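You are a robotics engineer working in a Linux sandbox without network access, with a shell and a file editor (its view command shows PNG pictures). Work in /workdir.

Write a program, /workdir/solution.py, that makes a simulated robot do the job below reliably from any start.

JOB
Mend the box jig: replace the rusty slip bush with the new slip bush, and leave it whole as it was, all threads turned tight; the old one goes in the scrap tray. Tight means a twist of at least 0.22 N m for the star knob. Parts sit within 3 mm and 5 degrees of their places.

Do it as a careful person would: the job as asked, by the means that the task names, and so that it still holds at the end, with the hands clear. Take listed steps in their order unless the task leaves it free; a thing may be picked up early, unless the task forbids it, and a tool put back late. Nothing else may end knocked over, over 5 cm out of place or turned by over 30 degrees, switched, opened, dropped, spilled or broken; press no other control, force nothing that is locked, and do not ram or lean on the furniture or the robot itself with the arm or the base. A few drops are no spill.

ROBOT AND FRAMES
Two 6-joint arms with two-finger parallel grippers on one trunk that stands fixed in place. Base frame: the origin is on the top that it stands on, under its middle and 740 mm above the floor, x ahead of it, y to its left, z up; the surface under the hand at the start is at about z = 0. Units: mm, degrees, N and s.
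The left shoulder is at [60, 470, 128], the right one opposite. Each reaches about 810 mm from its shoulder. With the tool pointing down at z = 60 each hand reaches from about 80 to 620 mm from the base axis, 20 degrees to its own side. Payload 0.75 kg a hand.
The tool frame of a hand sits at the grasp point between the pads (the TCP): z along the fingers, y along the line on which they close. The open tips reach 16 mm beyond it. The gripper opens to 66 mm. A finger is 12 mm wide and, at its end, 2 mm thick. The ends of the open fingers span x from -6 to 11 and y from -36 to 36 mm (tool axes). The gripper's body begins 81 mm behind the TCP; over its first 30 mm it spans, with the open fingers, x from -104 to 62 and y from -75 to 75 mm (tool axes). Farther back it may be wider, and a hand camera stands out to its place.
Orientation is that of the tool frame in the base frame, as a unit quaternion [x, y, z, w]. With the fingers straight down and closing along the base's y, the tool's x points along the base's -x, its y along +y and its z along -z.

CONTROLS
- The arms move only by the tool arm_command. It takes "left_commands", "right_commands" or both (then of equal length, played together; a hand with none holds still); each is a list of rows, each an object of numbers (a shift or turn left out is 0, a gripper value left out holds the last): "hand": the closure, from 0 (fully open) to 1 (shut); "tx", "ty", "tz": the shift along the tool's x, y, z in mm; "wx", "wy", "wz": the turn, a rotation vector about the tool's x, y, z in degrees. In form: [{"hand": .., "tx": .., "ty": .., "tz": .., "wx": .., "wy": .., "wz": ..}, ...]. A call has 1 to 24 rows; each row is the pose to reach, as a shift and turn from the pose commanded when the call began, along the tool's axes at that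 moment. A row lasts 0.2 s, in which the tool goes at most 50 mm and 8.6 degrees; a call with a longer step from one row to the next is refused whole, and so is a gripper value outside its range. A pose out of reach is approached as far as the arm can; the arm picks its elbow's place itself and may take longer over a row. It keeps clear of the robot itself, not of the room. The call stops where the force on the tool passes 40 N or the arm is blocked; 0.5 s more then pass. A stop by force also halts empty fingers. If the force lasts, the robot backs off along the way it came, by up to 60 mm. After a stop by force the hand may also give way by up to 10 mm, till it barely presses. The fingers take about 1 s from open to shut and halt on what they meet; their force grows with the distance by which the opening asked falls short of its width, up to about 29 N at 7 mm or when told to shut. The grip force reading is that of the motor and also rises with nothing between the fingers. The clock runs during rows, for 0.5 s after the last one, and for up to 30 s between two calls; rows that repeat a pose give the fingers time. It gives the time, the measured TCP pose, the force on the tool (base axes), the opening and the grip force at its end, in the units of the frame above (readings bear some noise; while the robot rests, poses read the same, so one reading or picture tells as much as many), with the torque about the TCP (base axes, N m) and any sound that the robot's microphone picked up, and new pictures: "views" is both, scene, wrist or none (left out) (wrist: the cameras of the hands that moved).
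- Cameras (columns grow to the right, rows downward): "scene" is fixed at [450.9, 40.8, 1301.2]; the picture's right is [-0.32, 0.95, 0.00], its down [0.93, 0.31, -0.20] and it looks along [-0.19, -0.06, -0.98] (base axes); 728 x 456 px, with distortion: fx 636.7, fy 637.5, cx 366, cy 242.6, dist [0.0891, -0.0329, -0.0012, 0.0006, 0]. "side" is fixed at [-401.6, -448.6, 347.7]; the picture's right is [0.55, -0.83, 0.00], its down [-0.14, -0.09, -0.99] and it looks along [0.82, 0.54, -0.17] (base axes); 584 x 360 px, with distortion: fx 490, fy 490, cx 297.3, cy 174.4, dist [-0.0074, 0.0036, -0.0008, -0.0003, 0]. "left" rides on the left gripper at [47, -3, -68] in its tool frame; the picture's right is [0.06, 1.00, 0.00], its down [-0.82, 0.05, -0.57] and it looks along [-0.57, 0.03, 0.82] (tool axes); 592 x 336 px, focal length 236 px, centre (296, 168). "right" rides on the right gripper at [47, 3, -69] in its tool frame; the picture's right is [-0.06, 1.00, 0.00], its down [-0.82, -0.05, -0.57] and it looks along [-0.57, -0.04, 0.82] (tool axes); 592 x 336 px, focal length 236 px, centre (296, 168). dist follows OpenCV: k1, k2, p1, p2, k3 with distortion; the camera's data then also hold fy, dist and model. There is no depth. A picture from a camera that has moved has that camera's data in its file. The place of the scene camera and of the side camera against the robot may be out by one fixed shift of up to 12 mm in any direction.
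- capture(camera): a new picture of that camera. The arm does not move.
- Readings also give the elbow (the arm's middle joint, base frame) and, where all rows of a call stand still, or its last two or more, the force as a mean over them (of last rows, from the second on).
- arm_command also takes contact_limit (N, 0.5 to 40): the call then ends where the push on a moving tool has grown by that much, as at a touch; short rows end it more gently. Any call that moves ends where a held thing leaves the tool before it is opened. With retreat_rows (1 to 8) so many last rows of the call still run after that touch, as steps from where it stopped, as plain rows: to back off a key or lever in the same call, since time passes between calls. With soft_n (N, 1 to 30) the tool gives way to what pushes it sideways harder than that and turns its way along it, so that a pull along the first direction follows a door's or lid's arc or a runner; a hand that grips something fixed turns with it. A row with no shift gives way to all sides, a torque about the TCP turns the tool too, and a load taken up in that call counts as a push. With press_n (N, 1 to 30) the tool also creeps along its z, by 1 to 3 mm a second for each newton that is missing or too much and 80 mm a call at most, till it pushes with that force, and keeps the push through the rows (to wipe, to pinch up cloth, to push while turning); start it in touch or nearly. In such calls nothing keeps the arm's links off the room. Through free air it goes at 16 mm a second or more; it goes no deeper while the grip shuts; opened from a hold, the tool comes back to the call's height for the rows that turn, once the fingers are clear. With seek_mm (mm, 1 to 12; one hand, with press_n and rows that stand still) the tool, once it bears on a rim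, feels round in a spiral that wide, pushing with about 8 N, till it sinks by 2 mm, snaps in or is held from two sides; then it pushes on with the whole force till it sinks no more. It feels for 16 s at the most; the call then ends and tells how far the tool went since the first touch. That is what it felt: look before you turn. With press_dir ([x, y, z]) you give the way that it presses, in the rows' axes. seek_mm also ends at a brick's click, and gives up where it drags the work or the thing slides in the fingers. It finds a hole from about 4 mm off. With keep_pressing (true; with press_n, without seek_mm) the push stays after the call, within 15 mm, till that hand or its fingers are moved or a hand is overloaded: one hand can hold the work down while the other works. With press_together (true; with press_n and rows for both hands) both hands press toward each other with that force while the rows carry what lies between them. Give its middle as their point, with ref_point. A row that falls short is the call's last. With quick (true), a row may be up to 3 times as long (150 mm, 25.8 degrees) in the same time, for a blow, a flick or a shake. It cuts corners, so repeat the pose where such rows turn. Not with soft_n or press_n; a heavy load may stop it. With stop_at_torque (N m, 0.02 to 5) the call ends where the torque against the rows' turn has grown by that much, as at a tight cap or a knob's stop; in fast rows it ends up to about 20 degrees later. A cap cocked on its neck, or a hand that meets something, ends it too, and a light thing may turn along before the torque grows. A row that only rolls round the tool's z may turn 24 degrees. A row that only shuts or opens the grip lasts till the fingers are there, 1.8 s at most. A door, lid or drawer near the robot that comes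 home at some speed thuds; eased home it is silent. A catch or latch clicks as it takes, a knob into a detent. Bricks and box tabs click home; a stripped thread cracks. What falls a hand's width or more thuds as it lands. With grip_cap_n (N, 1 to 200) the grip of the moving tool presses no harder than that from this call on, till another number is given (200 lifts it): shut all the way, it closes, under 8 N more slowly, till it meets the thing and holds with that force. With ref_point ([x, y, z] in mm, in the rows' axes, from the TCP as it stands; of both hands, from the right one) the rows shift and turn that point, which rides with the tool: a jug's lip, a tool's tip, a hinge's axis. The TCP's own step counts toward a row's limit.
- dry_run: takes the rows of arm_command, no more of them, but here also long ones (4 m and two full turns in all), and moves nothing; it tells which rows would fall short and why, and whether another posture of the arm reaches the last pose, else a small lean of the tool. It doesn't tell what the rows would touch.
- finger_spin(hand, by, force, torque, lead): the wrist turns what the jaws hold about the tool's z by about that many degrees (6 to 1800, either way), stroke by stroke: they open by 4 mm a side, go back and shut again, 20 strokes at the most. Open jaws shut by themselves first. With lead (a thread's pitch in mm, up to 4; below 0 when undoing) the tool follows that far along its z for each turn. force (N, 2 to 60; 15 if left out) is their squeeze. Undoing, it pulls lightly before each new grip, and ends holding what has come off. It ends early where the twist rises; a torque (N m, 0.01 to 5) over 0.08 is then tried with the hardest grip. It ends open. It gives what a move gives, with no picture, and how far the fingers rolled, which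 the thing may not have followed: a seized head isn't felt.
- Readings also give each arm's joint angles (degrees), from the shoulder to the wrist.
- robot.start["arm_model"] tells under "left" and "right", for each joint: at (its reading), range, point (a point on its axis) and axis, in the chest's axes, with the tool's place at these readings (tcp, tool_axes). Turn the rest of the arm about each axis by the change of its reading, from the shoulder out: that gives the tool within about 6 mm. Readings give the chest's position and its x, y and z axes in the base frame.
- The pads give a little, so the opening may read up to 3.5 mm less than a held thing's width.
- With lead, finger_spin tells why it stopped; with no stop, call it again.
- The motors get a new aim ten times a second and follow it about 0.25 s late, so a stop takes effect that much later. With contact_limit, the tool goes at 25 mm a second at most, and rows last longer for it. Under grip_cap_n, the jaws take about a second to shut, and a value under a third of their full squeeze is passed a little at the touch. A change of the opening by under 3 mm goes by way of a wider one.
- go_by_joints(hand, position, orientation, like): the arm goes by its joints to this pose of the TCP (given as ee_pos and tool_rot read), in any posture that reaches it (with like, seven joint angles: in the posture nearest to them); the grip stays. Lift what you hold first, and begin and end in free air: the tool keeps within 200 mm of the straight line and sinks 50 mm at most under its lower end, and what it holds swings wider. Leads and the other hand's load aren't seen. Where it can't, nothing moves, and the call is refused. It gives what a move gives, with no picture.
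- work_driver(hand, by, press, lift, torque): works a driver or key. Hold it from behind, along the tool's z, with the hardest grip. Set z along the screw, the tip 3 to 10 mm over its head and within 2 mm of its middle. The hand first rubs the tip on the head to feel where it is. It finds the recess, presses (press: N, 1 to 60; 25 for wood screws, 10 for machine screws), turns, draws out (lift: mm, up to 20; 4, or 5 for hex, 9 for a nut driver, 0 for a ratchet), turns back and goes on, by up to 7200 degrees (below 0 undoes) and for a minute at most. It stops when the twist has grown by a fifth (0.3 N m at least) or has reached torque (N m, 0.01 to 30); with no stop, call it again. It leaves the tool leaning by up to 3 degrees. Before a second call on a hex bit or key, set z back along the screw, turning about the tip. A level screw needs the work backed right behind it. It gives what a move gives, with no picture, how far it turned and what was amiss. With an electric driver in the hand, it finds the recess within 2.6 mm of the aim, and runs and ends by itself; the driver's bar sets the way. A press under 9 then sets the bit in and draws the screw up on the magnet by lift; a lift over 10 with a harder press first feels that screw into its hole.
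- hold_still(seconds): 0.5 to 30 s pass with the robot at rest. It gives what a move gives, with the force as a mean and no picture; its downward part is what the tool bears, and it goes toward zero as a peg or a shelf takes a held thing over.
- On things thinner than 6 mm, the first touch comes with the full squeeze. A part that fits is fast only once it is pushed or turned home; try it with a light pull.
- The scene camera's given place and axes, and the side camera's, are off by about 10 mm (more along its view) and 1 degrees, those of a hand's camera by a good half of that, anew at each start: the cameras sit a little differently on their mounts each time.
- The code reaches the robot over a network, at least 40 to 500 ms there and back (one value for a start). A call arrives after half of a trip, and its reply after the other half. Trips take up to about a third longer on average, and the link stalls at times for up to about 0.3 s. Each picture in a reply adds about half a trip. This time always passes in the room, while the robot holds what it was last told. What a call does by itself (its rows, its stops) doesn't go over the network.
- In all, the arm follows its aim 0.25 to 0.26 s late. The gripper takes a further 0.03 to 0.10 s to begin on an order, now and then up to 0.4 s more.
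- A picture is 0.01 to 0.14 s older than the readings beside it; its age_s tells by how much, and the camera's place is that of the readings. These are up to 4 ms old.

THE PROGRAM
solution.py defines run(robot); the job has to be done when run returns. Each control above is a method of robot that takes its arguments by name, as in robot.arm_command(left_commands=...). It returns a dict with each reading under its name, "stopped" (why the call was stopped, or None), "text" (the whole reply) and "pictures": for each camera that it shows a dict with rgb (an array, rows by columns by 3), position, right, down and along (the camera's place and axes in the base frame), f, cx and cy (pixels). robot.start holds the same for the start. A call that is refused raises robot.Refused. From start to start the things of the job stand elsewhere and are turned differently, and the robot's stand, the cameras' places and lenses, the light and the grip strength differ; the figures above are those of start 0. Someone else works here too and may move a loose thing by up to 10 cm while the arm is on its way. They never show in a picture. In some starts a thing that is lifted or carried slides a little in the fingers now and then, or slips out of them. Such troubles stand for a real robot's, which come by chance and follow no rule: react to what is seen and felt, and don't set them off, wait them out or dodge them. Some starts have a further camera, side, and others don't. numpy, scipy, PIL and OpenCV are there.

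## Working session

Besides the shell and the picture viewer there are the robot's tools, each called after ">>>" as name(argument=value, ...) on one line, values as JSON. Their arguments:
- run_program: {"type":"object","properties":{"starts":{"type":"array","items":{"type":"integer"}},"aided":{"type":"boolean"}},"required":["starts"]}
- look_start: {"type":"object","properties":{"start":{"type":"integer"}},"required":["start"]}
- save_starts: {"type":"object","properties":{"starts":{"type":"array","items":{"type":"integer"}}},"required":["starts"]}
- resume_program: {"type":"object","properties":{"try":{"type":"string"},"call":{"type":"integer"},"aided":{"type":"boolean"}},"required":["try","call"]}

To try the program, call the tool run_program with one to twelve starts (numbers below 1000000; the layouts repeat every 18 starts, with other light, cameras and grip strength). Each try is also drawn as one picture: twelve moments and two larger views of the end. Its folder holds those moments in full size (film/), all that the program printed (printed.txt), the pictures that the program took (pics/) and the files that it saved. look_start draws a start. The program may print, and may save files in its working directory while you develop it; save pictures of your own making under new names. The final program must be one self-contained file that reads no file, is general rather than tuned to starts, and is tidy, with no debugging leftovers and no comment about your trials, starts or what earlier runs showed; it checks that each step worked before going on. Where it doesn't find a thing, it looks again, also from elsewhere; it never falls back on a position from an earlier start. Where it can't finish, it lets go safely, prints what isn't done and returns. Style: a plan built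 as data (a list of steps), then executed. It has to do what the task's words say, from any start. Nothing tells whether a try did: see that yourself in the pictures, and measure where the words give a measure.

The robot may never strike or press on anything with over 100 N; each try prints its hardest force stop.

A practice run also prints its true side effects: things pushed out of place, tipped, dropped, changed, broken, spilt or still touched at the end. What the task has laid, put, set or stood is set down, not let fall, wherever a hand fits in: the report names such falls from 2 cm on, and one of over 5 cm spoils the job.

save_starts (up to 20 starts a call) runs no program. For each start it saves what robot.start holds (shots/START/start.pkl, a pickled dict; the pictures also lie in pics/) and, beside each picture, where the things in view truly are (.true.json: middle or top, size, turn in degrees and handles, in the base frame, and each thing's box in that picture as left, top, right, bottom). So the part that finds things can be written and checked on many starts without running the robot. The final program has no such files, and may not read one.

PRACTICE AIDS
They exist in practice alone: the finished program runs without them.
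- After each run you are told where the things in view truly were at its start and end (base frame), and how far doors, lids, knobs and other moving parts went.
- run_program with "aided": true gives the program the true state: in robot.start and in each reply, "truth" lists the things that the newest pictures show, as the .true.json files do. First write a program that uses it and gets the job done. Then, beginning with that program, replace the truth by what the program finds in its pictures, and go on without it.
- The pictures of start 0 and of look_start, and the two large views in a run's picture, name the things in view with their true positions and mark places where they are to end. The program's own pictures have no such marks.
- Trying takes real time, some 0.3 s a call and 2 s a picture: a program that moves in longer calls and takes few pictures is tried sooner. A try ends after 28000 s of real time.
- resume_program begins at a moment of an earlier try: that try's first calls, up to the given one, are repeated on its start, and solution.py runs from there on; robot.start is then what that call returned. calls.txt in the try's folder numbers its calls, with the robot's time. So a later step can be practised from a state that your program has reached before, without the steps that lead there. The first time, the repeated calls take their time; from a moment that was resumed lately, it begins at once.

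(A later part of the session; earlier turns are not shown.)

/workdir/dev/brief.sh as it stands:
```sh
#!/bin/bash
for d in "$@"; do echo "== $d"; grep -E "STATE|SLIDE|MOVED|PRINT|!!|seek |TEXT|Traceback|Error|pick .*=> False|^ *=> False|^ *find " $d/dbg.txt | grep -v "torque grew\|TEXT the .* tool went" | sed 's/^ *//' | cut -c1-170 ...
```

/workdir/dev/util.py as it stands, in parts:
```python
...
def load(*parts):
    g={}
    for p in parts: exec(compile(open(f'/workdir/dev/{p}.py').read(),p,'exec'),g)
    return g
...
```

>>> run_program(starts=[2,3,6,12,14,17,8,9], aided=true)

```text
start 2: the program ran to its end; ended at 456 s after 217 calls; force stops 0; side effects: none; picture: runs/014_start2/film.png
truly, at the start (base frame, mm): slip bush middle [222.0, 2.0, 62.0], turned -90.0 degrees; slip bush middle [222.0, -38.0, 62.0], turned -90.0 degrees; new slip bush middle [215.0, -360.0, 18.0], turned 78.0 degrees; slip bush middle [222.0, -142.0, 62.0], turned -90.0 degrees; keeper bar middle [222.0, -70.0, 85.0], turned -90.0 degrees; star knob middle [222.0, -70.0, 102.0], turned -90.0 degrees; rusty slip bush middle [222.0, -102.0, 62.0], turned -90.0 degrees; scrap tray top [192.0, 200.0, 4.0], turned -90.0 degrees; leaflet middle [433.0, -165.0, 133.0], turned -75.0 degrees; scrap tray middle [192.0, 200.0, 18.0], turned -90.0 degrees
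truly, at the end (base frame, mm): slip bush middle [222.0, 2.0, 62.0], turned -90.0 degrees; slip bush middle [222.0, -38.0, 62.0], turned -90.0 degrees; new slip bush middle [215.0, -360.0, 18.0], turned 78.0 degrees; slip bush middle [222.0, -142.0, 62.0], turned -90.0 degrees; keeper bar middle [73.0, -235.0, 5.0], turned -70.0 degrees; star knob middle [105.0, -157.0, 12.0], turned 36.0 degrees; rusty slip bush middle [193.0, 194.0, 22.0], turned 86.0 degrees; scrap tray top [192.0, 199.0, 4.0], turned -90.0 degrees; dust cap middle [328.0, 585.0, 9.0], turned 0.0 degrees; dust cap middle [266.0, 585.0, 9.0], turned 0.0 degrees; dust cap middle [204.0, 585.0, 9.0], turned 0.0 degrees; cream clamp block middle [323.0, 694.0, 8.0], turned -90.0 degrees; dust cap middle [142.0, 585.0, 9.0], turned 0.0 degrees; brown clamp block middle [323.0, 748.0, 12.0], turned -90.0 degrees; cream clamp block middle [157.0, 694.0, 8.0], turned -90.0 degrees; leaflet middle [433.0, -165.0, 133.0], turned -75.0 degrees
Trying to put the rusty bush in the scrap tray: the scrap tray has gone.
Trying to fit the new bush: there is no clear way for the right hand.
Trying to fit the new bush: there is no clear way for the right hand.
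Trying to fit the new bush: there is no clear way for the right hand.
Trying to fit the new bush: there is no clear way for the right hand.
Not done: fit the new bush; put the keeper bar back; start the star knob on its thread; turn the star knob tight; take the hands clear.

start 3: the program ran to its end; ended at 1039 s after 417 calls; force stops 1, the hardest at 56 N; side effects: none; picture: runs/014_start3/film.png
truly, at the start (base frame, mm): slip bush middle [322.0, -48.0, 62.0], turned -90.0 degrees; slip bush middle [322.0, -88.0, 62.0], turned -90.0 degrees; new slip bush middle [303.0, -440.0, 12.0], turned 1.0 degrees; slip bush middle [322.0, -192.0, 62.0], turned -90.0 degrees; keeper bar middle [322.0, -120.0, 85.0], turned -90.0 degrees; star knob middle [322.0, -120.0, 102.0], turned -90.0 degrees; rusty slip bush middle [322.0, -152.0, 62.0], turned -90.0 degrees; scrap tray top [292.0, 150.0, 4.0], turned -90.0 degrees; dust cap middle [304.0, 535.0, 9.0], turned 0.0 degrees; dust cap middle [242.0, 535.0, 9.0], turned 0.0 degrees; dust cap middle [366.0, 535.0, 9.0], turned 0.0 degrees; dust cap middle [428.0, 535.0, 9.0], turned 0.0 degrees; cream clamp block middle [257.0, 644.0, 8.0], turned -90.0 degrees; cream clamp block middle [423.0, 644.0, 8.0], turned -90.0 degrees; brown clamp block middle [257.0, 698.0, 12.0], turned -90.0 degrees; brown clamp block middle [423.0, 698.0, 12.0], turned -90.0 degrees
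truly, at the end (base frame, mm): slip bush middle [322.0, -48.0, 62.0], turned -90.0 degrees; slip bush middle [322.0, -88.0, 62.0], turned -90.0 degrees; new slip bush middle [303.0, -440.0, 12.0], turned 1.0 degrees; slip bush middle [322.0, -192.0, 62.0], turned -90.0 degrees; keeper bar middle [165.0, -259.0, 5.0], turned -70.0 degrees; star knob middle [203.0, -193.0, 12.0], turned 36.0 degrees; rusty slip bush middle [293.0, 154.0, 22.0], turned -144.0 degrees; scrap tray top [292.0, 150.0, 4.0], turned -90.0 degrees; dust cap middle [304.0, 535.0, 9.0], turned 0.0 degrees; dust cap middle [242.0, 535.0, 9.0], turned 0.0 degrees; dust cap middle [366.0, 535.0, 9.0], turned 0.0 degrees; dust cap middle [428.0, 535.0, 9.0], turned 0.0 degrees; cream clamp block middle [257.0, 644.0, 8.0], turned -90.0 degrees; cream clamp block middle [423.0, 644.0, 8.0], turned -90.0 degrees; brown clamp block middle [257.0, 698.0, 12.0], turned -90.0 degrees; brown clamp block middle [423.0, 698.0, 12.0], turned -90.0 degrees
Trying to fit the new bush: the new slip bush could not be taken up.
Trying to fit the new bush: the new slip bush could not be taken up.
Trying to fit the new bush: the new slip bush could not be taken up.
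Trying to fit the new bush: the new slip bush could not be taken up.
Not done: fit the new bush; put the keeper bar back; start the star knob on its thread; turn the star knob tight; take the hands clear.

start 6: the program ran to its end; ended at 69 s after 51 calls; force stops 0; side effects: none; picture: runs/014_start6/film.png
truly, at the start (base frame, mm): slip bush middle [322.0, 102.0, 62.0], turned -90.0 degrees; slip bush middle [322.0, 62.0, 62.0], turned -90.0 degrees; new slip bush middle [278.0, -141.0, 18.0], turned -56.0 degrees; slip bush middle [322.0, -42.0, 62.0], turned -90.0 degrees; keeper bar middle [322.0, 30.0, 85.0], turned -90.0 degrees; star knob middle [322.0, 30.0, 102.0], turned -90.0 degrees; rusty slip bush middle [322.0, -2.0, 62.0], turned -90.0 degrees; scrap tray top [292.0, 300.0, 4.0], turned -90.0 degrees; scrap tray middle [292.0, 300.0, 18.0], turned -90.0 degrees; leaflet middle [569.0, 12.0, 133.0], turned -92.0 degrees
truly, at the end (base frame, mm): slip bush middle [322.0, 102.0, 62.0], turned -90.0 degrees; slip bush middle [322.0, 62.0, 62.0], turned -90.0 degrees; new slip bush middle [278.0, -141.0, 18.0], turned -56.0 degrees; slip bush middle [322.0, -42.0, 62.0], turned -90.0 degrees; keeper bar middle [322.0, 30.0, 85.0], turned -90.0 degrees; star knob middle [322.0, 30.0, 102.0], turned -64.0 degrees; rusty slip bush middle [322.0, -2.0, 62.0], turned -90.0 degrees; leaflet middle [569.0, 12.0, 133.0], turned -92.0 degrees; scrap tray middle [292.0, 300.0, 18.0], turned -90.0 degrees
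Trying to undo the star knob: there is no clear way for the left hand.
Recovering: a place is out of the left hand's reach.
Trying to undo the star knob: there is no clear way for the left hand.
Recovering: a place is out of the left hand's reach.
Trying to undo the star knob: there is no clear way for the left hand.
Recovering: a place is out of the left hand's reach.
Trying to undo the star knob: there is no clear way for the left hand.
Recovering: a place is out of the left hand's reach.
Not done: undo the star knob; set the star knob aside; set the keeper bar aside; find the rusty bush; put the rusty bush in the scrap tray; fit the new bush; put the keeper bar back; start the star knob on its thread; turn the star knob tight; take the hands clear.

start 12: the program ran to its end; ended at 566 s after 236 calls; force stops 0; side effects: none; picture: runs/014_start12/film.png
truly, at the start (base frame, mm): slip bush middle [322.0, -48.0, 62.0], turned -90.0 degrees; slip bush middle [322.0, -88.0, 62.0], turned -90.0 degrees; new slip bush middle [411.0, -108.0, 18.0], turned 159.0 degrees; slip bush middle [322.0, -192.0, 62.0], turned -90.0 degrees; keeper bar middle [322.0, -120.0, 85.0], turned -90.0 degrees; star knob middle [322.0, -120.0, 102.0], turned -90.0 degrees; rusty slip bush middle [322.0, -152.0, 62.0], turned -90.0 degrees; scrap tray top [292.0, 150.0, 4.0], turned -90.0 degrees; scrap tray middle [292.0, 150.0, 18.0], turned -90.0 degrees; leaflet middle [566.0, -139.0, 133.0], turned -92.0 degrees
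truly, at the end (base frame, mm): slip bush middle [322.0, -48.0, 62.0], turned -90.0 degrees; slip bush middle [322.0, -88.0, 62.0], turned -90.0 degrees; new slip bush middle [322.0, -152.0, 62.0], turned 125.0 degrees; slip bush middle [322.0, -192.0, 62.0], turned -90.0 degrees; keeper bar middle [322.0, -121.0, 85.0], turned -90.0 degrees; star knob middle [322.0, -120.0, 102.0], turned -75.0 degrees; rusty slip bush middle [291.0, 153.0, 22.0], turned -135.0 degrees; scrap tray top [292.0, 150.0, 4.0], turned -90.0 degrees; dust cap middle [428.0, 535.0, 9.0], turned 0.0 degrees; cream clamp block middle [423.0, 644.0, 8.0], turned -90.0 degrees; brown clamp block middle [257.0, 698.0, 12.0], turned -90.0 degrees; black clamp block middle [257.0, 752.0, 9.0], turned -90.0 degrees
The jig is mended.

start 14: the program ran to its end; ended at 65 s after 42 calls; force stops 0; side effects: none; picture: runs/014_start14/film.png
truly, at the start (base frame, mm): slip bush middle [322.0, 102.0, 62.0], turned -90.0 degrees; slip bush middle [322.0, 62.0, 62.0], turned -90.0 degrees; new slip bush middle [405.0, -54.0, 18.0], turned -126.0 degrees; slip bush middle [322.0, -42.0, 62.0], turned -90.0 degrees; keeper bar middle [322.0, 30.0, 85.0], turned -90.0 degrees; star knob middle [322.0, 30.0, 102.0], turned -90.0 degrees; rusty slip bush middle [322.0, -2.0, 62.0], turned -90.0 degrees; scrap tray top [292.0, 300.0, 4.0], turned -90.0 degrees; scrap tray middle [292.0, 300.0, 18.0], turned -90.0 degrees; leaflet middle [583.0, 90.0, 133.0], turned -89.0 degrees
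truly, at the end (base frame, mm): slip bush middle [322.0, 102.0, 62.0], turned -90.0 degrees; slip bush middle [322.0, 62.0, 62.0], turned -90.0 degrees; new slip bush middle [405.0, -54.0, 18.0], turned -126.0 degrees; slip bush middle [322.0, -42.0, 62.0], turned -90.0 degrees; keeper bar middle [322.0, 30.0, 85.0], turned -90.0 degrees; star knob middle [322.0, 30.0, 102.0], turned -63.0 degrees; rusty slip bush middle [322.0, -2.0, 62.0], turned -90.0 degrees; scrap tray top [292.0, 300.0, 4.0], turned -90.0 degrees; leaflet middle [583.0, 90.0, 133.0], turned -89.0 degrees; scrap tray middle [292.0, 300.0, 18.0], turned -90.0 degrees
Trying to undo the star knob: there is no clear way for the left hand.
Recovering: a place is out of the left hand's reach.
Trying to undo the star knob: there is no clear way for the left hand.
Recovering: a place is out of the left hand's reach.
Trying to undo the star knob: there is no clear way for the left hand.
Recovering: a place is out of the left hand's reach.
Trying to undo the star knob: there is no clear way for the left hand.
Recovering: a place is out of the left hand's reach.
Not done: undo the star knob; set the star knob aside; set the keeper bar aside; find the rusty bush; put the rusty bush in the scrap tray; fit the new bush; put the keeper bar back; start the star knob on its thread; turn the star knob tight; take the hands clear.

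start 17: the program ran to its end; ended at 510 s after 244 calls; force stops 0; side effects: none; picture: runs/014_start17/film.png
truly, at the start (base frame, mm): slip bush middle [322.0, -48.0, 62.0], turned -90.0 degrees; slip bush middle [322.0, -88.0, 62.0], turned -90.0 degrees; new slip bush middle [399.0, -104.0, 18.0], turned -27.0 degrees; slip bush middle [322.0, -192.0, 62.0], turned -90.0 degrees; keeper bar middle [322.0, -120.0, 85.0], turned -90.0 degrees; star knob middle [322.0, -120.0, 102.0], turned -90.0 degrees; rusty slip bush middle [322.0, -152.0, 62.0], turned -90.0 degrees; scrap tray top [292.0, 150.0, 4.0], turned -90.0 degrees; scrap tray middle [292.0, 150.0, 18.0], turned -90.0 degrees; leaflet middle [561.0, -231.0, 133.0], turned -92.0 degrees
truly, at the end (base frame, mm): slip bush middle [322.0, -48.0, 62.0], turned -90.0 degrees; slip bush middle [322.0, -88.0, 62.0], turned -90.0 degrees; new slip bush middle [322.0, -152.0, 62.0], turned -121.0 degrees; slip bush middle [322.0, -192.0, 62.0], turned -90.0 degrees; keeper bar middle [322.0, -121.0, 85.0], turned -90.0 degrees; star knob middle [322.0, -120.0, 102.0], turned 68.0 degrees; rusty slip bush middle [293.0, 123.0, 22.0], turned -150.0 degrees; scrap tray top [293.0, 149.0, 4.0], turned -90.0 degrees; dust cap middle [304.0, 535.0, 9.0], turned 0.0 degrees; dust cap middle [366.0, 535.0, 9.0], turned 0.0 degrees; dust cap middle [242.0, 535.0, 9.0], turned 0.0 degrees; dust cap middle [428.0, 535.0, 9.0], turned 0.0 degrees; cream clamp block middle [423.0, 644.0, 8.0], turned -90.0 degrees; leaflet middle [561.0, -231.0, 133.0], turned -92.0 degrees; scrap tray middle [293.0, 149.0, 18.0], turned -90.0 degrees
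The jig is mended.

start 8: the program ran to its end; ended at 497 s after 244 calls; force stops 0; side effects: none; picture: runs/014_start8/film.png
truly, at the start (base frame, mm): slip bush middle [222.0, 52.0, 62.0], turned -90.0 degrees; slip bush middle [222.0, 12.0, 62.0], turned -90.0 degrees; new slip bush middle [151.0, -139.0, 18.0], turned -33.0 degrees; slip bush middle [222.0, -92.0, 62.0], turned -90.0 degrees; keeper bar middle [222.0, -20.0, 85.0], turned -90.0 degrees; star knob middle [222.0, -20.0, 102.0], turned -90.0 degrees; rusty slip bush middle [222.0, -52.0, 62.0], turned -90.0 degrees; scrap tray top [192.0, 250.0, 4.0], turned -90.0 degrees; leaflet middle [424.0, 15.0, 133.0], turned -92.0 degrees; scrap tray middle [192.0, 250.0, 18.0], turned -90.0 degrees
truly, at the end (base frame, mm): slip bush middle [222.0, 52.0, 62.0], turned -90.0 degrees; slip bush middle [222.0, 12.0, 62.0], turned -90.0 degrees; new slip bush middle [151.0, -139.0, 18.0], turned -33.0 degrees; slip bush middle [222.0, -92.0, 62.0], turned -90.0 degrees; keeper bar middle [222.0, -20.0, 85.0], turned -90.0 degrees; star knob middle [222.0, -92.0, 102.0], turned 7.0 degrees; rusty slip bush middle [222.0, -52.0, 62.0], turned -90.0 degrees; scrap tray top [192.0, 250.0, 4.0], turned -90.0 degrees; dust cap middle [328.0, 635.0, 9.0], turned 0.0 degrees; dust cap middle [266.0, 635.0, 9.0], turned 0.0 degrees; dust cap middle [204.0, 635.0, 9.0], turned 0.0 degrees; cream clamp block middle [323.0, 744.0, 8.0], turned -90.0 degrees; scrap tray middle [192.0, 250.0, 18.0], turned -90.0 degrees; brown clamp block middle [323.0, 798.0, 12.0], turned -90.0 degrees; cream clamp block middle [157.0, 744.0, 8.0], turned -90.0 degrees; brown clamp block middle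 [157.0, 798.0, 12.0], turned -90.0 degrees
Trying to set the star knob aside: the star knob has slipped out of the fingers.
Trying to set the star knob aside: the star knob is nowhere to be seen.
Trying to set the star knob aside: the star knob is nowhere to be seen.
Trying to set the star knob aside: the star knob is nowhere to be seen.
Not done: set the star knob aside; set the keeper bar aside; find the rusty bush; put the rusty bush in the scrap tray; fit the new bush; put the keeper bar back; start the star knob on its thread; turn the star knob tight; take the hands clear.

start 9: the program ran to its end; ended at 210 s after 89 calls; force stops 0; side effects: none; picture: runs/014_start9/film.png
truly, at the start (base frame, mm): slip bush middle [172.0, 52.0, 62.0], turned -90.0 degrees; slip bush middle [172.0, 12.0, 62.0], turned -90.0 degrees; new slip bush middle [123.0, -164.0, 18.0], turned -71.0 degrees; slip bush middle [172.0, -92.0, 62.0], turned -90.0 degrees; keeper bar middle [172.0, -20.0, 85.0], turned -90.0 degrees; star knob middle [172.0, -20.0, 102.0], turned -90.0 degrees; rusty slip bush middle [172.0, -52.0, 62.0], turned -90.0 degrees; scrap tray top [142.0, 250.0, 4.0], turned -90.0 degrees; leaflet middle [388.0, -158.0, 133.0], turned -79.0 degrees; scrap tray middle [142.0, 250.0, 18.0], turned -90.0 degrees
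truly, at the end (base frame, mm): slip bush middle [172.0, 52.0, 62.0], turned -90.0 degrees; slip bush middle [172.0, 12.0, 62.0], turned -90.0 degrees; new slip bush middle [123.0, -164.0, 18.0], turned -71.0 degrees; slip bush middle [172.0, -92.0, 62.0], turned -90.0 degrees; keeper bar middle [172.0, -20.0, 85.0], turned -90.0 degrees; star knob middle [54.0, -112.0, 12.0], turned 0.0 degrees; rusty slip bush middle [172.0, -52.0, 62.0], turned -90.0 degrees; scrap tray top [142.0, 250.0, 4.0], turned -90.0 degrees; dust cap middle [278.0, 635.0, 9.0], turned 0.0 degrees; dust cap middle [216.0, 635.0, 9.0], turned 0.0 degrees; leaflet middle [388.0, -158.0, 133.0], turned -79.0 degrees; dust cap middle [154.0, 635.0, 9.0], turned 0.0 degrees; cream clamp block middle [273.0, 744.0, 8.0], turned -90.0 degrees; scrap tray middle [142.0, 250.0, 18.0], turned -90.0 degrees; brown clamp block middle [273.0, 798.0, 12.0], turned -90.0 degrees; cream clamp block middle [107.0, 744.0, 8.0], turned -90.0 degrees
Trying to set the keeper bar aside: there is no clear way for the right hand.
Trying to set the keeper bar aside: there is no clear way for the right hand.
Trying to set the keeper bar aside: there is no clear way for the right hand.
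Trying to set the keeper bar aside: there is no clear way for the right hand.
Not done: set the keeper bar aside; find the rusty bush; put the rusty bush in the scrap tray; fit the new bush; put the keeper bar back; start the star knob on its thread; turn the star knob tight; take the hands clear.
```

```bash
cd /workdir; dev/brief.sh runs/014_start2 runs/014_start6 runs/014_start8 runs/014_start9 | cut -c1-150; tail -40 runs/014_start6/dbg.txt | cut -c1-200
```

```text
== runs/014_start2
STATE 0 after call 0 real 0 cpu 0 clock 0.0
STATE 1 after call 5 real 19 cpu 6 clock 8.3
MOVED star knob [  0.   0. 110.] -> [ -1.  -1. 115.] tilt 1 call 65
STATE 2 after call 67 real 190 cpu 9 clock 150.9
STATE 3 after call 74 real 206 cpu 10 clock 161.3
STATE 4 after call 90 real 244 cpu 12 clock 186.8
STATE 5 after call 94 real 253 cpu 12 clock 196.8
=> False [-29.7 270.4  -4.9  -0.2   0.4] TRUE ([-30.0, 270.0, 18.0], -90.0, 0)
!! scrap Trouble('the scrap tray has gone')
PRINT Trying to put the rusty bush in the scrap tray: the scrap tray has gone.
SLIDE? rusty slip bush [-0.22  0.13 15.97] -> [-0.98  0.41 19.12] tilt 2 -> 2
STATE 5 after call 119 real 317 cpu 19 clock 244.6
find scrap tray 
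STATE 6 after call 146 real 366 cpu 26 clock 285.2
=> False [  -6.7 -289.4    0.     1.     0. ] TRUE ([-7.0, -290.0, 18.0], 78.0, 0)
=> False
find new slip bush 
=> False [  -7.4 -290.9    0.2    1.     0.1] TRUE ([-7.0, -290.0, 18.0], 78.0, 0)
=> False [ -31.  -221.8   11.9  -11.8   90. ] TRUE ([-7.0, -290.0, 18.0], 78.0, 0)
=> False [ -60.4 -191.2    0.1    0.4    0. ] TRUE ([-7.0, -290.0, 18.0], 78.0, 0)
=> False [  -4.4 -289.6    0.5    1.8    0.1] TRUE ([-7.0, -290.0, 18.0], 78.0, 0)
=> False
find new slip bush 
=> False [  -7.  -291.6    4.    -2.3    0.2] TRUE ([-7.0, -290.0, 18.0], 78.0, 0)
=> False
find new slip bush 
=> False [  -7.7 -293.7    0.     0.6    0. ] TRUE ([-7.0, -290.0, 18.0], 78.0, 0)
=> False [84.9  8.4  0.   0.3  0. ] TRUE ([-7.0, -290.0, 18.0], 78.0, 0)
!! travel Trouble('there is no clear way for the right hand')
!! stand_over Trouble('there is no clear way for the right hand')
!! find Trouble('there is no clear way for the right hand')
!! fetch Trouble('there is no clear way for the right hand')
!! fit Trouble('there is no clear way for the right hand')
PRINT Trying to fit the new bush: there is no clear way for the right hand.
STATE 6 after call 214 real 565 cpu 85 clock 449.3
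!! travel Trouble('there is no clear way for the right hand')
!! pick Trouble('there is no clear way for the right hand')
!! fetch Trouble('there is no clear way for the right hand')
!! fit Trouble('there is no clear way for the right hand')
PRINT Trying to fit the new bush: there is no clear way for the right hand.
STATE 6 after call 215 real 569 cpu 86 clock 451.8
!! travel Trouble('there is no clear way for the right hand')
!! pick Trouble('there is no clear way for the right hand')
!! fetch Trouble('there is no clear way for the right hand')
!! fit Trouble('there is no clear way for the right hand')
PRINT Trying to fit the new bush: there is no clear way for the right hand.
STATE 6 after call 216 real 572 cpu 88 clock 454.2
!! travel Trouble('there is no clear way for the right hand')
!! pick Trouble('there is no clear way for the right hand')
!! fetch Trouble('there is no clear way for the right hand')
!! fit Trouble('there is no clear way for the right hand')
PRINT Trying to fit the new bush: there is no clear way for the right hand.
PRINT Not done: fit the new bush; put the keeper bar back; start the star knob on its thread; turn the star knob tight; take the hands clear.
== runs/014_start6
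STATE 0 after call 0 real 0 cpu 0 clock 0.0
STATE 1 after call 5 real 22 cpu 6 clock 8.8
TEXT left hand out of reach, approached as far as the arm can: row 2 (row 2: joint 6 at its end (1 is at the shoulder); short by 1.0 mm and 17.0 degre
TEXT left hand out of reach, approached as far as the arm can: row 1 (row 1: joint 6 at its end (1 is at the shoulder); short by 10.0 mm and 7.0 degre
TEXT left hand out of reach, approached as far as the arm can: row 1 (row 1: joint 6 at its end (1 is at the shoulder); short by 2.0 mm and 5.0 degree
TEXT left hand out of reach, approached as far as the arm can: row 1 (row 1: joint 6 at its end (1 is at the shoulder); short by 2.0 mm and 7.0 degree
TEXT left hand out of reach, approached as far as the arm can: row 1 (row 1: joint 6 at its end (1 is at the shoulder); short by 2.0 mm and 7.0 degree
TEXT left hand out of reach, approached as far as the arm can: row 1 (row 1: joint 6 at its end (1 is at the shoulder); short by 2.0 mm and 7.0 degree
TEXT left hand out of reach, approached as far as the arm can: row 1 (row 1: joint 6 at its end (1 is at the shoulder); short by 1.0 mm and 22.0 degre
TEXT left hand out of reach, approached as far as the arm can: row 1 (row 1: joint 6 at its end (1 is at the shoulder); short by 10.0 mm and 8.0 degre
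TEXT left hand out of reach, approached as far as the arm can: row 1 (row 1: joint 6 at its end (1 is at the shoulder); short by 2.0 mm and 7.0 degree
TEXT left hand out of reach, approached as far as the arm can: row 1 (row 1: joint 6 at its end (1 is at the shoulder); short by 2.0 mm and 7.0 degree
TEXT left hand out of reach, approached as far as the arm can: row 1 (row 1: joint 6 at its end (1 is at the shoulder); short by 2.0 mm and 7.0 degree
TEXT left hand out of reach, approached as far as the arm can: row 1 (row 1: joint 6 at its end (1 is at the shoulder); short by 2.0 mm and 7.0 degree
TEXT left hand out of reach, approached as far as the arm can: row 1 (row 1: joint 6 at its end (1 is at the shoulder); short by 1.0 mm and 22.0 degre
TEXT left hand out of reach, approached as far as the arm can: row 1 (row 1: joint 6 at its end (1 is at the shoulder); short by 1.0 mm and 8.0 degree
TEXT left hand out of reach, approached as far as the arm can: row 1 (row 1: joint 6 at its end (1 is at the shoulder); short by 2.0 mm and 7.0 degree
TEXT left hand out of reach, approached as far as the arm can: row 1 (row 1: joint 6 at its end (1 is at the shoulder); short by 2.0 mm and 7.0 degree
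TEXT left hand out of reach, approached as far as the arm can: row 1 (row 1: joint 6 at its end (1 is at the shoulder); short by 2.0 mm and 7.0 degree
TEXT left hand out of reach, approached as far as the arm can: row 1 (row 1: joint 6 at its end (1 is at the shoulder); short by 2.0 mm and 7.0 degree
TEXT left hand out of reach, approached as far as the arm can: row 1 (row 1: joint 6 at its end (1 is at the shoulder); short by 1.0 mm and 22.0 degre
!! travel Trouble('there is no clear way for the left hand')
!! grip_knob Trouble('there is no clear way for the left hand')
!! undo_knob Trouble('there is no clear way for the left hand')
PRINT Trying to undo the star knob: there is no clear way for the left hand.
!! move Trouble("a place is out of the left hand's reach")
!! let_go Trouble("a place is out of the left hand's reach")
!! recover Trouble("a place is out of the left hand's reach")
PRINT Recovering: a place is out of the left hand's reach.
STATE 1 after call 45 real 96 cpu 9 clock 61.5
!! travel Trouble('there is no clear way for the left hand')
!! grip_knob Trouble('there is no clear way for the left hand')
!! undo_knob Trouble('there is no clear way for the left hand')
PRINT Trying to undo the star knob: there is no clear way for the left hand.
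!! move Trouble("a place is out of the left hand's reach")
!! let_go Trouble("a place is out of the left hand's reach")
!! recover Trouble("a place is out of the left hand's reach")
PRINT Recovering: a place is out of the left hand's reach.
STATE 1 after call 47 real 99 cpu 9 clock 64.1
!! travel Trouble('there is no clear way for the left hand')
!! grip_knob Trouble('there is no clear way for the left hand')
!! undo_knob Trouble('there is no clear way for the left hand')
PRINT Trying to undo the star knob: there is no clear way for the left hand.
!! move Trouble("a place is out of the left hand's reach")
!! let_go Trouble("a place is out of the left hand's reach")
!! recover Trouble("a place is out of the left hand's reach")
PRINT Recovering: a place is out of the left hand's reach.
STATE 1 after call 49 real 102 cpu 9 clock 66.7
!! travel Trouble('there is no clear way for the left hand')
!! grip_knob Trouble('there is no clear way for the left hand')
!! undo_knob Trouble('there is no clear way for the left hand')
PRINT Trying to undo the star knob: there is no clear way for the left hand.
!! move Trouble("a place is out of the left hand's reach")
!! let_go Trouble("a place is out of the left hand's reach")
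!! recover Trouble("a place is out of the left hand's reach")
PRINT Recovering: a place is out of the left hand's reach.
PRINT Not done: undo the star knob; set the star knob aside; set the keeper bar aside; find the rusty bush; put the rusty bush in the scrap tray; fit 
== runs/014_start8
STATE 0 after call 0 real 0 cpu 0 clock 0.0
STATE 1 after call 5 real 22 cpu 7 clock 8.9
STATE 2 after call 66 real 204 cpu 10 clock 158.2
SLIDE? star knob [-1.12 -0.79 11.79] -> [23.88 45.65 45.61] tilt 1 -> 180
TEXT stopped in row 14 (right hand): the held thing left the tool; the commanded pose is now the measured one
!! travel Trouble('the star knob has slipped out of the fingers')
!! carry_over Trouble('the star knob has slipped out of the fingers')
!! set_down Trouble('the star knob has slipped out of the fingers')
!! set_aside Trouble('the star knob has slipped out of the fingers')
PRINT Trying to set the star knob aside: the star knob has slipped out of the fingers.
STATE 2 after call 70 real 212 cpu 10 clock 166.3
find star knob 
=> False [-85.9 -69.9  17.1  94.9  90. ] TRUE ([0.0, -72.0, 102.0], 7.0, 180)
!! find Trouble('the star knob is nowhere to be seen')
!! fetch Trouble('the star knob is nowhere to be seen')
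!! set_aside Trouble('the star knob is nowhere to be seen')
PRINT Trying to set the star knob aside: the star knob is nowhere to be seen.
STATE 2 after call 131 real 339 cpu 20 clock 282.0
find star knob 
!! find Trouble('the star knob is nowhere to be seen')
!! fetch Trouble('the star knob is nowhere to be seen')
!! set_aside Trouble('the star knob is nowhere to be seen')
PRINT Trying to set the star knob aside: the star knob is nowhere to be seen.
STATE 2 after call 186 real 440 cpu 30 clock 386.8
find star knob 
=> False [-87.8 -71.5  17.4  99.8  90. ] TRUE ([0.0, -72.0, 102.0], 7.0, 180)
!! find Trouble('the star knob is nowhere to be seen')
!! fetch Trouble('the star knob is nowhere to be seen')
!! set_aside Trouble('the star knob is nowhere to be seen')
PRINT Trying to set the star knob aside: the star knob is nowhere to be seen.
PRINT Not done: set the star knob aside; set the keeper bar aside; find the rusty bush; put the rusty bush in the scrap tray; fit the new bush; put th
== runs/014_start9
STATE 0 after call 0 real 0 cpu 0 clock 0.0
STATE 1 after call 5 real 22 cpu 6 clock 9.3
MOVED star knob [  0.   0. 110.] -> [ -1.   1. 116.] tilt 0 call 70
STATE 2 after call 72 real 222 cpu 9 clock 173.9
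STATE 3 after call 79 real 245 cpu 11 clock 189.7
!! travel Trouble('there is no clear way for the right hand')
!! pick Trouble('there is no clear way for the right hand')
!! fetch Trouble('there is no clear way for the right hand')
!! set_aside Trouble('there is no clear way for the right hand')
PRINT Trying to set the keeper bar aside: there is no clear way for the right hand.
STATE 3 after call 82 real 251 cpu 12 clock 196.8
!! travel Trouble('there is no clear way for the right hand')
!! pick Trouble('there is no clear way for the right hand')
!! fetch Trouble('there is no clear way for the right hand')
!! set_aside Trouble('there is no clear way for the right hand')
PRINT Trying to set the keeper bar aside: there is no clear way for the right hand.
STATE 3 after call 85 real 257 cpu 13 clock 202.6
!! travel Trouble('there is no clear way for the right hand')
!! pick Trouble('there is no clear way for the right hand')
!! fetch Trouble('there is no clear way for the right hand')
!! set_aside Trouble('there is no clear way for the right hand')
PRINT Trying to set the keeper bar aside: there is no clear way for the right hand.
STATE 3 after call 88 real 263 cpu 15 clock 208.4
!! travel Trouble('there is no clear way for the right hand')
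!! pick Trouble('there is no clear way for the right hand')
!! fetch Trouble('there is no clear way for the right hand')
!! set_aside Trouble('there is no clear way for the right hand')
PRINT Trying to set the keeper bar aside: there is no clear way for the right hand.
PRINT Not done: set the keeper bar aside; find the rusty bush; put the rusty bush in the scrap tray; fit the new bush; put the keeper bar back; start 
recover  
  let_go  
    set_fingers 63.80  => #47 l v[ -0.7   1.6 100.1 118.7   3.6] op 63.8 F[0.0, -1.3, 1.1] Tz 0.0
    !! move Trouble("a place is out of the left hand's reach")
  !! let_go Trouble("a place is out of the left hand's reach")
!! recover Trouble("a place is out of the left hand's reach")
PRINT Recovering: a place is out of the left hand's reach.
STATE 1 after call 47 real 99 cpu 9 clock 64.1
undo_knob  
  grip_knob 144.00 
    set_fingers 49.50  => #48 l v[ -0.7   1.6 100.  118.7   3.6] op 49.8 F[0.3, -0.3, 0.0] Tz -0.01
    travel v[  1.   -0.8 138.9  80.9   0. ] 
    !! travel Trouble('there is no clear way for the left hand')
  !! grip_knob Trouble('there is no clear way for the left hand')
!! undo_knob Trouble('there is no clear way for the left hand')
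PRINT Trying to undo the star knob: there is no clear way for the left hand.
recover  
  let_go  
    set_fingers 63.80  => #49 l v[ -0.7   1.6 100.  118.7   3.6] op 63.8 F[0.0, 0.1, -0.3] Tz 0.0
    !! move Trouble("a place is out of the left hand's reach")
  !! let_go Trouble("a place is out of the left hand's reach")
!! recover Trouble("a place is out of the left hand's reach")
PRINT Recovering: a place is out of the left hand's reach.
STATE 1 after call 49 real 102 cpu 9 clock 66.7
undo_knob  
  grip_knob 144.00 
    set_fingers 49.50  => #50 l v[ -0.7   1.7 100.  118.7   3.6] op 49.8 F[0.4, 0.1, -1.1] Tz 0.0
    travel v[  1.   -0.8 138.9  80.9   0. ] 
    !! travel Trouble('there is no clear way for the left hand')
  !! grip_knob Trouble('there is no clear way for the left hand')
!! undo_knob Trouble('there is no clear way for the left hand')
PRINT Trying to undo the star knob: there is no clear way for the left hand.
recover  
  let_go  
    set_fingers 63.80  => #51 l v[ -0.7   1.7  99.9 118.7   3.6] op 63.8 F[0.6, -0.6, 1.2] Tz -0.01
    !! move Trouble("a place is out of the left hand's reach")
  !! let_go Trouble("a place is out of the left hand's reach")
!! recover Trouble("a place is out of the left hand's reach")
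PRINT Recovering: a place is out of the left hand's reach.
PRINT Not done: undo the star knob; set the star knob aside; set the keeper bar aside; find the rusty bush; put the rusty bush in the scrap tray; fit the new bush; put the keeper bar back; start the s
```

View /workdir/runs/014_start8/film.png

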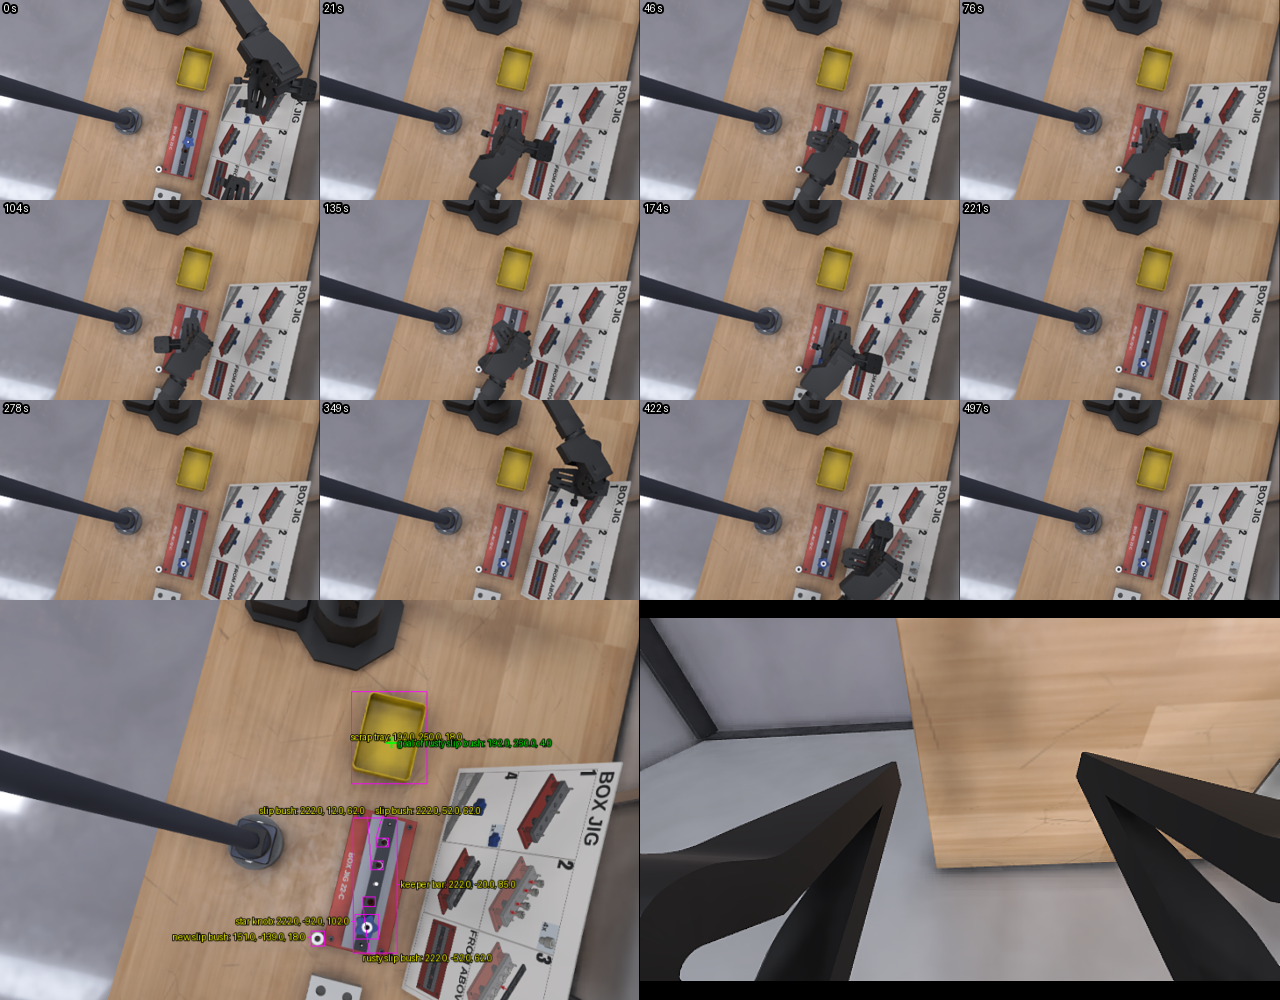

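```bash
cd /workdir && grep -n "STATE 2 after call 66" -B14 -A26 runs/014_start8/dbg.txt | cut -c1-220; sed -n 66,72p runs/014_start8/calls.txt | cut -c1-200; grep -n "STATE 1 after call 5" -A42 runs/014_start6/dbg.txt | cut -c1-220
```

```text
102-      pic 9 #61
103-      learn [ 0.17 -0.1  -0.01  0.13  0.12  0.04] (0.95, 222)
104-    => True [  -0.3    0.7   97.5 -165.8    0.3] TRUE ([0.0, 0.0, 109.0], 122.0, 0)
105-    set_fingers 0  => #62 r v[ -0.2   1.2 121.1 -57.5   0.1] op 33.3 F[-1.2, -5.2, 2.7] Tz 0.0
106-  => 7.52
107-  roll -288.00 advance=-1.00 => #63 r v[   0.8    0.9  122.4 -129.9    0.1] op 33.3 F[0.3, -1.0, 0.4] Tz -0.02
108-  move v[   0.8    0.9  129.4 -129.9    0.1] pace=2 free=False => #64 r v[   0.8    0.4  126.3 -130.1    0.3] op 33.3 F[0.9, -0.5, -3.0] Tz 0.03
109-  lift_out star knob v[-214.3   16.9   23.9  108.3    0.3] 
110-    move v[   0.8    0.4  150.3 -130.1    0.3] pace=4 free=False contact_limit=30 => #65 r v[   0.4   -0.6  147.8 -130.2    0.4] op 33.3 F[0.2, -1.4, -3.7] Tz 0.04
111-    see_grip  
112-      pic 10 #66
113-      learn [-0.7   0.32 -0.16 -0.11 -0.3  -0.04] (0.83, 215)
114-      fit see_grip (0.7, 69)
115-    => held [  0.02  -0.23  23.06   0.82   0.71 109.76] at [ -0.5  -0.3 124.6 120.    0.7] TRUE ([-1.0, -1.0, 136.0], 48.0, 1)
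116:STATE 2 after call 66 real 204 cpu 10 clock 158.2
117-set_aside star knob 
118-  set_down ([-117.7  -72.     0.     0.     0. ],[-141.7 -114.     0.     0.     0. ],[-120.7  -24.     0.     0.     0. ],[-162.7  -69.     0.     0.     0. ]..) 
119-    carry_over ([-117.7  -72.     0.     0.     0. ],[-141.7 -114.     0.     0.     0. ],[-120.7  -24.     0.     0.     0. ],[-162.7  -69.     0.     0.     0. ]..) 35 
120-      travel v[-142.  -113.8   58.1    1.8    0.9] 
121-        SLIDE? star knob [-1.12 -0.79 11.79] -> [23.88 45.65 45.61] tilt 1 -> 180
122-        TEXT stopped in row 14 (right hand): the held thing left the tool; the commanded pose is now the measured one
123-        move v[  -0.3   -0.3  147.6 -130.2    0.3] v[ -1.2 -57.  147.6   1.8   0.9] v[-142.  -113.8  147.6    1.8    0.9] v[-142.  -113.8   58.1    1.8    0.9]  => #67 r v[ -0.8 -20.2 147.3 152.9   0.6] op 0.0 F[-0.8
124-      !! travel Trouble('the star knob has slipped out of the fingers')
125-    !! carry_over Trouble('the star knob has slipped out of the fingers')
126-  !! set_down Trouble('the star knob has slipped out of the fingers')
127-!! set_aside Trouble('the star knob has slipped out of the fingers')
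128-PRINT Trying to set the star knob aside: the star knob has slipped out of the fingers.
129-recover  
130-  let_go  
131-    set_fingers 14.00  => #69 r v[ -0.6 -20.  147.3 153.    0.5] op 14.1 F[0.4, 2.2, 1.0] Tz -0.03
132-    move v[ -0.6 -20.  179.3 153.    0.5] pace=10 => #70 r v[  0.1 -20.3 177.5 152.8   0.7] op 14.1 F[0.9, -0.9, -3.0] Tz 0.02
133-STATE 2 after call 70 real 212 cpu 10 clock 166.3
134-set_aside star knob 
135-  fetch star knob _ 
136-    find star knob 
137-      stand_over [212.94 -38.23   0.  ] 200 
138-        set_fingers 66.00  => #71 r v[ -0.  -20.5 179.2 152.8   0.7] op 65.9 F[-0.8, -0.4, -1.2] Tz 0.01
139-        travel v[ -0.8 -20.2 200.    0.    0. ] 
140-          move v[ -0.  -20.5 200.  152.8   0.7] v[ -0.8 -20.2 200.    0.    0. ] v[ -0.8 -20.2 200.    0.    0. ]  => #72 r v[ -0.1 -20.7 200.6  -0.2   0.2] op 65.9 F[0.5, 3.2, -0.4] Tz 0.02
141-      pic 11 #73
142-      learn [ 0.02 -0.17  0.22  0.21  0.5  -0.06] (0.78, 545)
66 158.4 s capture
67 162.2 s arm_command
68 163.1 s go_by_joints
69 164.6 s arm_command
70 166.3 s arm_command
71 168.1 s arm_command
72 173.7 s arm_command
11:STATE 1 after call 5 real 22 cpu 6 clock 8.8
12-undo_knob  
13-  pic 0 #6
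14-  find_mount   => True
15-  travel v[-20.    0.  230.    0.7   0. ] 
16-    move v[  4.1 473.3 288.9  -9.4   0.1] v[-32.7  23.8 288.9   0.7   0. ] v[-20.    0.  230.    0.7   0. ]  => #7 l v[-21.   -0.8 229.    0.7   0.4] op 66.0 F[0.2, -0.1, 1.8] Tz -0.01
17-  pic 1 #8
18-  learn [-12.05  -6.45  -0.47  -0.64  -1.62  -0.25] (0.89, 630)
19-  grip_knob 144.00 
20-    set_fingers 49.50  => #9 l v[-33.   -7.4 226.    0.4   1.3] op 50.1 F[0.2, -0.5, 2.2] Tz -0.04
21-    travel v[  0.   0. 138.  72.   0.] 
22-      move v[-33.   -7.4 226.    0.4   1.3] v[  0.   0. 226.  72.   0.] v[  0.   0. 138.  72.   0.]  => #10 l v[ -0.7  -0.8 137.1  72.    0.1] op 50.1 F[3.9, -6.7, 1.1] Tz -0.04
23-    sight star knob 
24-      pic 2 #11
25-      learn [-1.27 -0.15 -0.61  0.37 -0.27  0.01] (0.92, 281)
26-    => True [ -0.2  -0.8  90.4 -18.3   0.6] TRUE ([0.0, 0.0, 102.0], -90.0, 0)
27-    move v[ -0.2  -0.8 114.4  89.7   0. ] pace=12.00 => #12 l v[  0.3  -1.7 111.3  89.6   0.1] op 50.1 F[-0.4, -0.2, 1.4] Tz 0.01
28-    move v[ -0.2  -0.8 114.4  89.7   0. ] pace=12.00 => #13 l v[ -0.9   0.6 112.6  89.9   0.6] op 50.1 F[3.3, -5.7, 0.4] Tz -0.02
29-    move v[ -0.2  -0.8 114.4  89.7   0. ] pace=12.00 => #14 l v[ -0.7  -0.4 114.3  89.8   0.1] op 50.1 F[2.3, -5.1, -0.3] Tz -0.04
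30-    set_fingers 0  => #15 l v[ -0.3  -0.5 114.5  89.8   0.2] op 33.1 F[4.9, -5.9, 0.6] Tz -0.05
31-  => 0.44
32-  TEXT left hand out of reach, approached as far as the arm can: row 2 (row 2: joint 6 at its end (1 is at the shoulder); short by 1.0 mm and 17.0 degrees)
33-  roll -288.00 advance=-1.00 => #16 l v[  0.4  -0.5 114.6 116.6   0.2] op 33.1 F[4.6, -6.4, 0.8] Tz -0.03
34-  grip_knob 144.00 
35-    set_fingers 49.50  => #17 l v[  0.4  -0.5 114.6 116.6   0.4] op 49.1 F[-0.2, 1.0, -0.5] Tz -0.03
36-    TEXT left hand out of reach, approached as far as the arm can: row 1 (row 1: joint 6 at its end (1 is at the shoulder); short by 10.0 mm and 7.0 degrees)
37-    move v[ -0.2  -0.8 114.3  98.9   0. ]  => #18 l v[  0.6  -0.4 109.  117.    0.7] op 49.1 F[3.3, -3.8, 1.0] Tz 0.0
38-    sight star knob 
39-      pic 3 #19
40-      learn [-0.37 -0.31 -0.22  0.26 -0.1  -0.08] (0.92, 219)
41-    => True [  0.5  -0.9  90.6 -63.1   1.1] TRUE ([0.0, 0.0, 102.0], -63.0, 0)
42-    TEXT left hand out of reach, approached as far as the arm can: row 1 (row 1: joint 6 at its end (1 is at the shoulder); short by 2.0 mm and 5.0 degrees)
43-    move v[  0.5  -0.9 114.6  80.9   0. ] pace=12.00 => #20 l v[  1.7  -0.1 107.3 117.3   0.6] op 49.1 F[3.2, -4.3, -0.4] Tz 0.02
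44-    TEXT left hand out of reach, approached as far as the arm can: row 1 (row 1: joint 6 at its end (1 is at the shoulder); short by 2.0 mm and 7.0 degrees)
45-    move v[  0.5  -0.9 114.6  80.9   0. ] pace=12.00 => #21 l v[  1.5   0.6 105.1 117.4   0.6] op 49.1 F[2.5, -4.1, 0.1] Tz -0.03
46-    TEXT left hand out of reach, approached as far as the arm can: row 1 (row 1: joint 6 at its end (1 is at the shoulder); short by 2.0 mm and 7.0 degrees)
47-    move v[  0.5  -0.9 114.6  80.9   0. ] pace=12.00 => #22 l v[  2.5   1.3 105.2 117.7   0.6] op 49.1 F[2.5, -5.3, 0.2] Tz -0.02
48-    TEXT left hand out of reach, approached as far as the arm can: row 1 (row 1: joint 6 at its end (1 is at the shoulder); short by 2.0 mm and 7.0 degrees)
49-    move v[  0.5  -0.9 114.6  80.9   0. ] pace=12.00 => #23 l v[  2.8   1.4 105.3 117.8   0.9] op 49.1 F[1.1, -3.1, 0.6] Tz 0.04
50-    set_fingers 0  => #24 l v[  0.2  -0.2 105.5 117.7   1.2] op 33.3 F[1.6, -4.6, -0.2] Tz -0.04
51-  => 0.63
52-  TEXT left hand out of reach, approached as far as the arm can: row 1 (row 1: joint 6 at its end (1 is at the shoulder); short by 1.0 mm and 22.0 degrees)
53-  roll -288.00 advance=-1.00 => #25 l v[  0.2  -0.2 105.5 117.7   1.2] op 33.3 F[0.1, -5.9, -0.2] Tz -0.02
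```

```bash
cd /workdir && python - <<'E'
import pickle
st=pickle.load(open('shots/6/start.pkl','rb'))
for s in ('left','right'): print(s, st['arm_model'][s]['range'], st['arm_model'][s]['at'], st['arm_model'][s]['axis'])
E
ls runs/014_start8 runs/014_start8/film; python - <<'E'
import pickle
log=pickle.load(open('/workdir/runs/014_start8/log.pkl','rb'))
print([(i,l['tag']) for i,l in enumerate(log)][:22])
E
```

```text
left [[-175.0, 175.0], [-104.0, 70.0], [0.0, 0.0], [2.0, 178.0], [-175.0, 175.0], [-105.0, 126.0], [-175.0, 175.0]] [49.1, -0.19, 0.0, 75.47, -0.02, 105.19, 48.98] [[0.0, 0.0, -1.0], [0.7558, 0.6548, 0.0], [0.0, 0.0, 0.0], [0.7558, 0.6548, 0.0], [-0.6333, 0.731, -0.2541], [0.7558, 0.6549, 0.0004], [0.0051, -0.0065, 1.0]]
right [[-175.0, 175.0], [-104.0, 70.0], [0.0, 0.0], [2.0, 178.0], [-175.0, 175.0], [-105.0, 126.0], [-175.0, 175.0]] [61.0, 25.94, 0.0, 40.57, 0.02, 114.26, 60.86] [[0.0, 0.0, 1.0], [-0.8747, 0.4848, 0.0], [0.0, 0.0, 0.0], [-0.8747, 0.4848, 0.0], [0.4446, 0.8022, 0.3986], [-0.8747, 0.4846, 0.0003], [-0.0067, -0.0116, -0.9999]]
runs/014_start8:
calls.txt
dbg.txt
film
film.png
log.pkl
pics
printed.txt
solution.py
state_0_0.pkl
state_1_5.pkl
state_2_131.pkl
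state_2_186.pkl
state_2_66.pkl
state_2_70.pkl

runs/014_start8/film:
00_0s.png
01_21s.png
02_46s.png
03_76s.png
04_104s.png
05_135s.png
06_174s.png
07_221s.png
08_278s.png
09_349s.png
10_422s.png
11_497s.png
[(0, '#6'), (1, '#8'), (2, '#11'), (3, '#18'), (4, '#26'), (5, '#33'), (6, '#39'), (7, '#46'), (8, '#53'), (9, '#61'), (10, '#66'), (11, '#73'), (12, '#78'), (13, '#81'), (14, '#84'), (15, '#87'), (16, '#90'), (17, '#93'), (18, '#96'), (19, '#98'), (20, '#100'), (21, '#103')]
```

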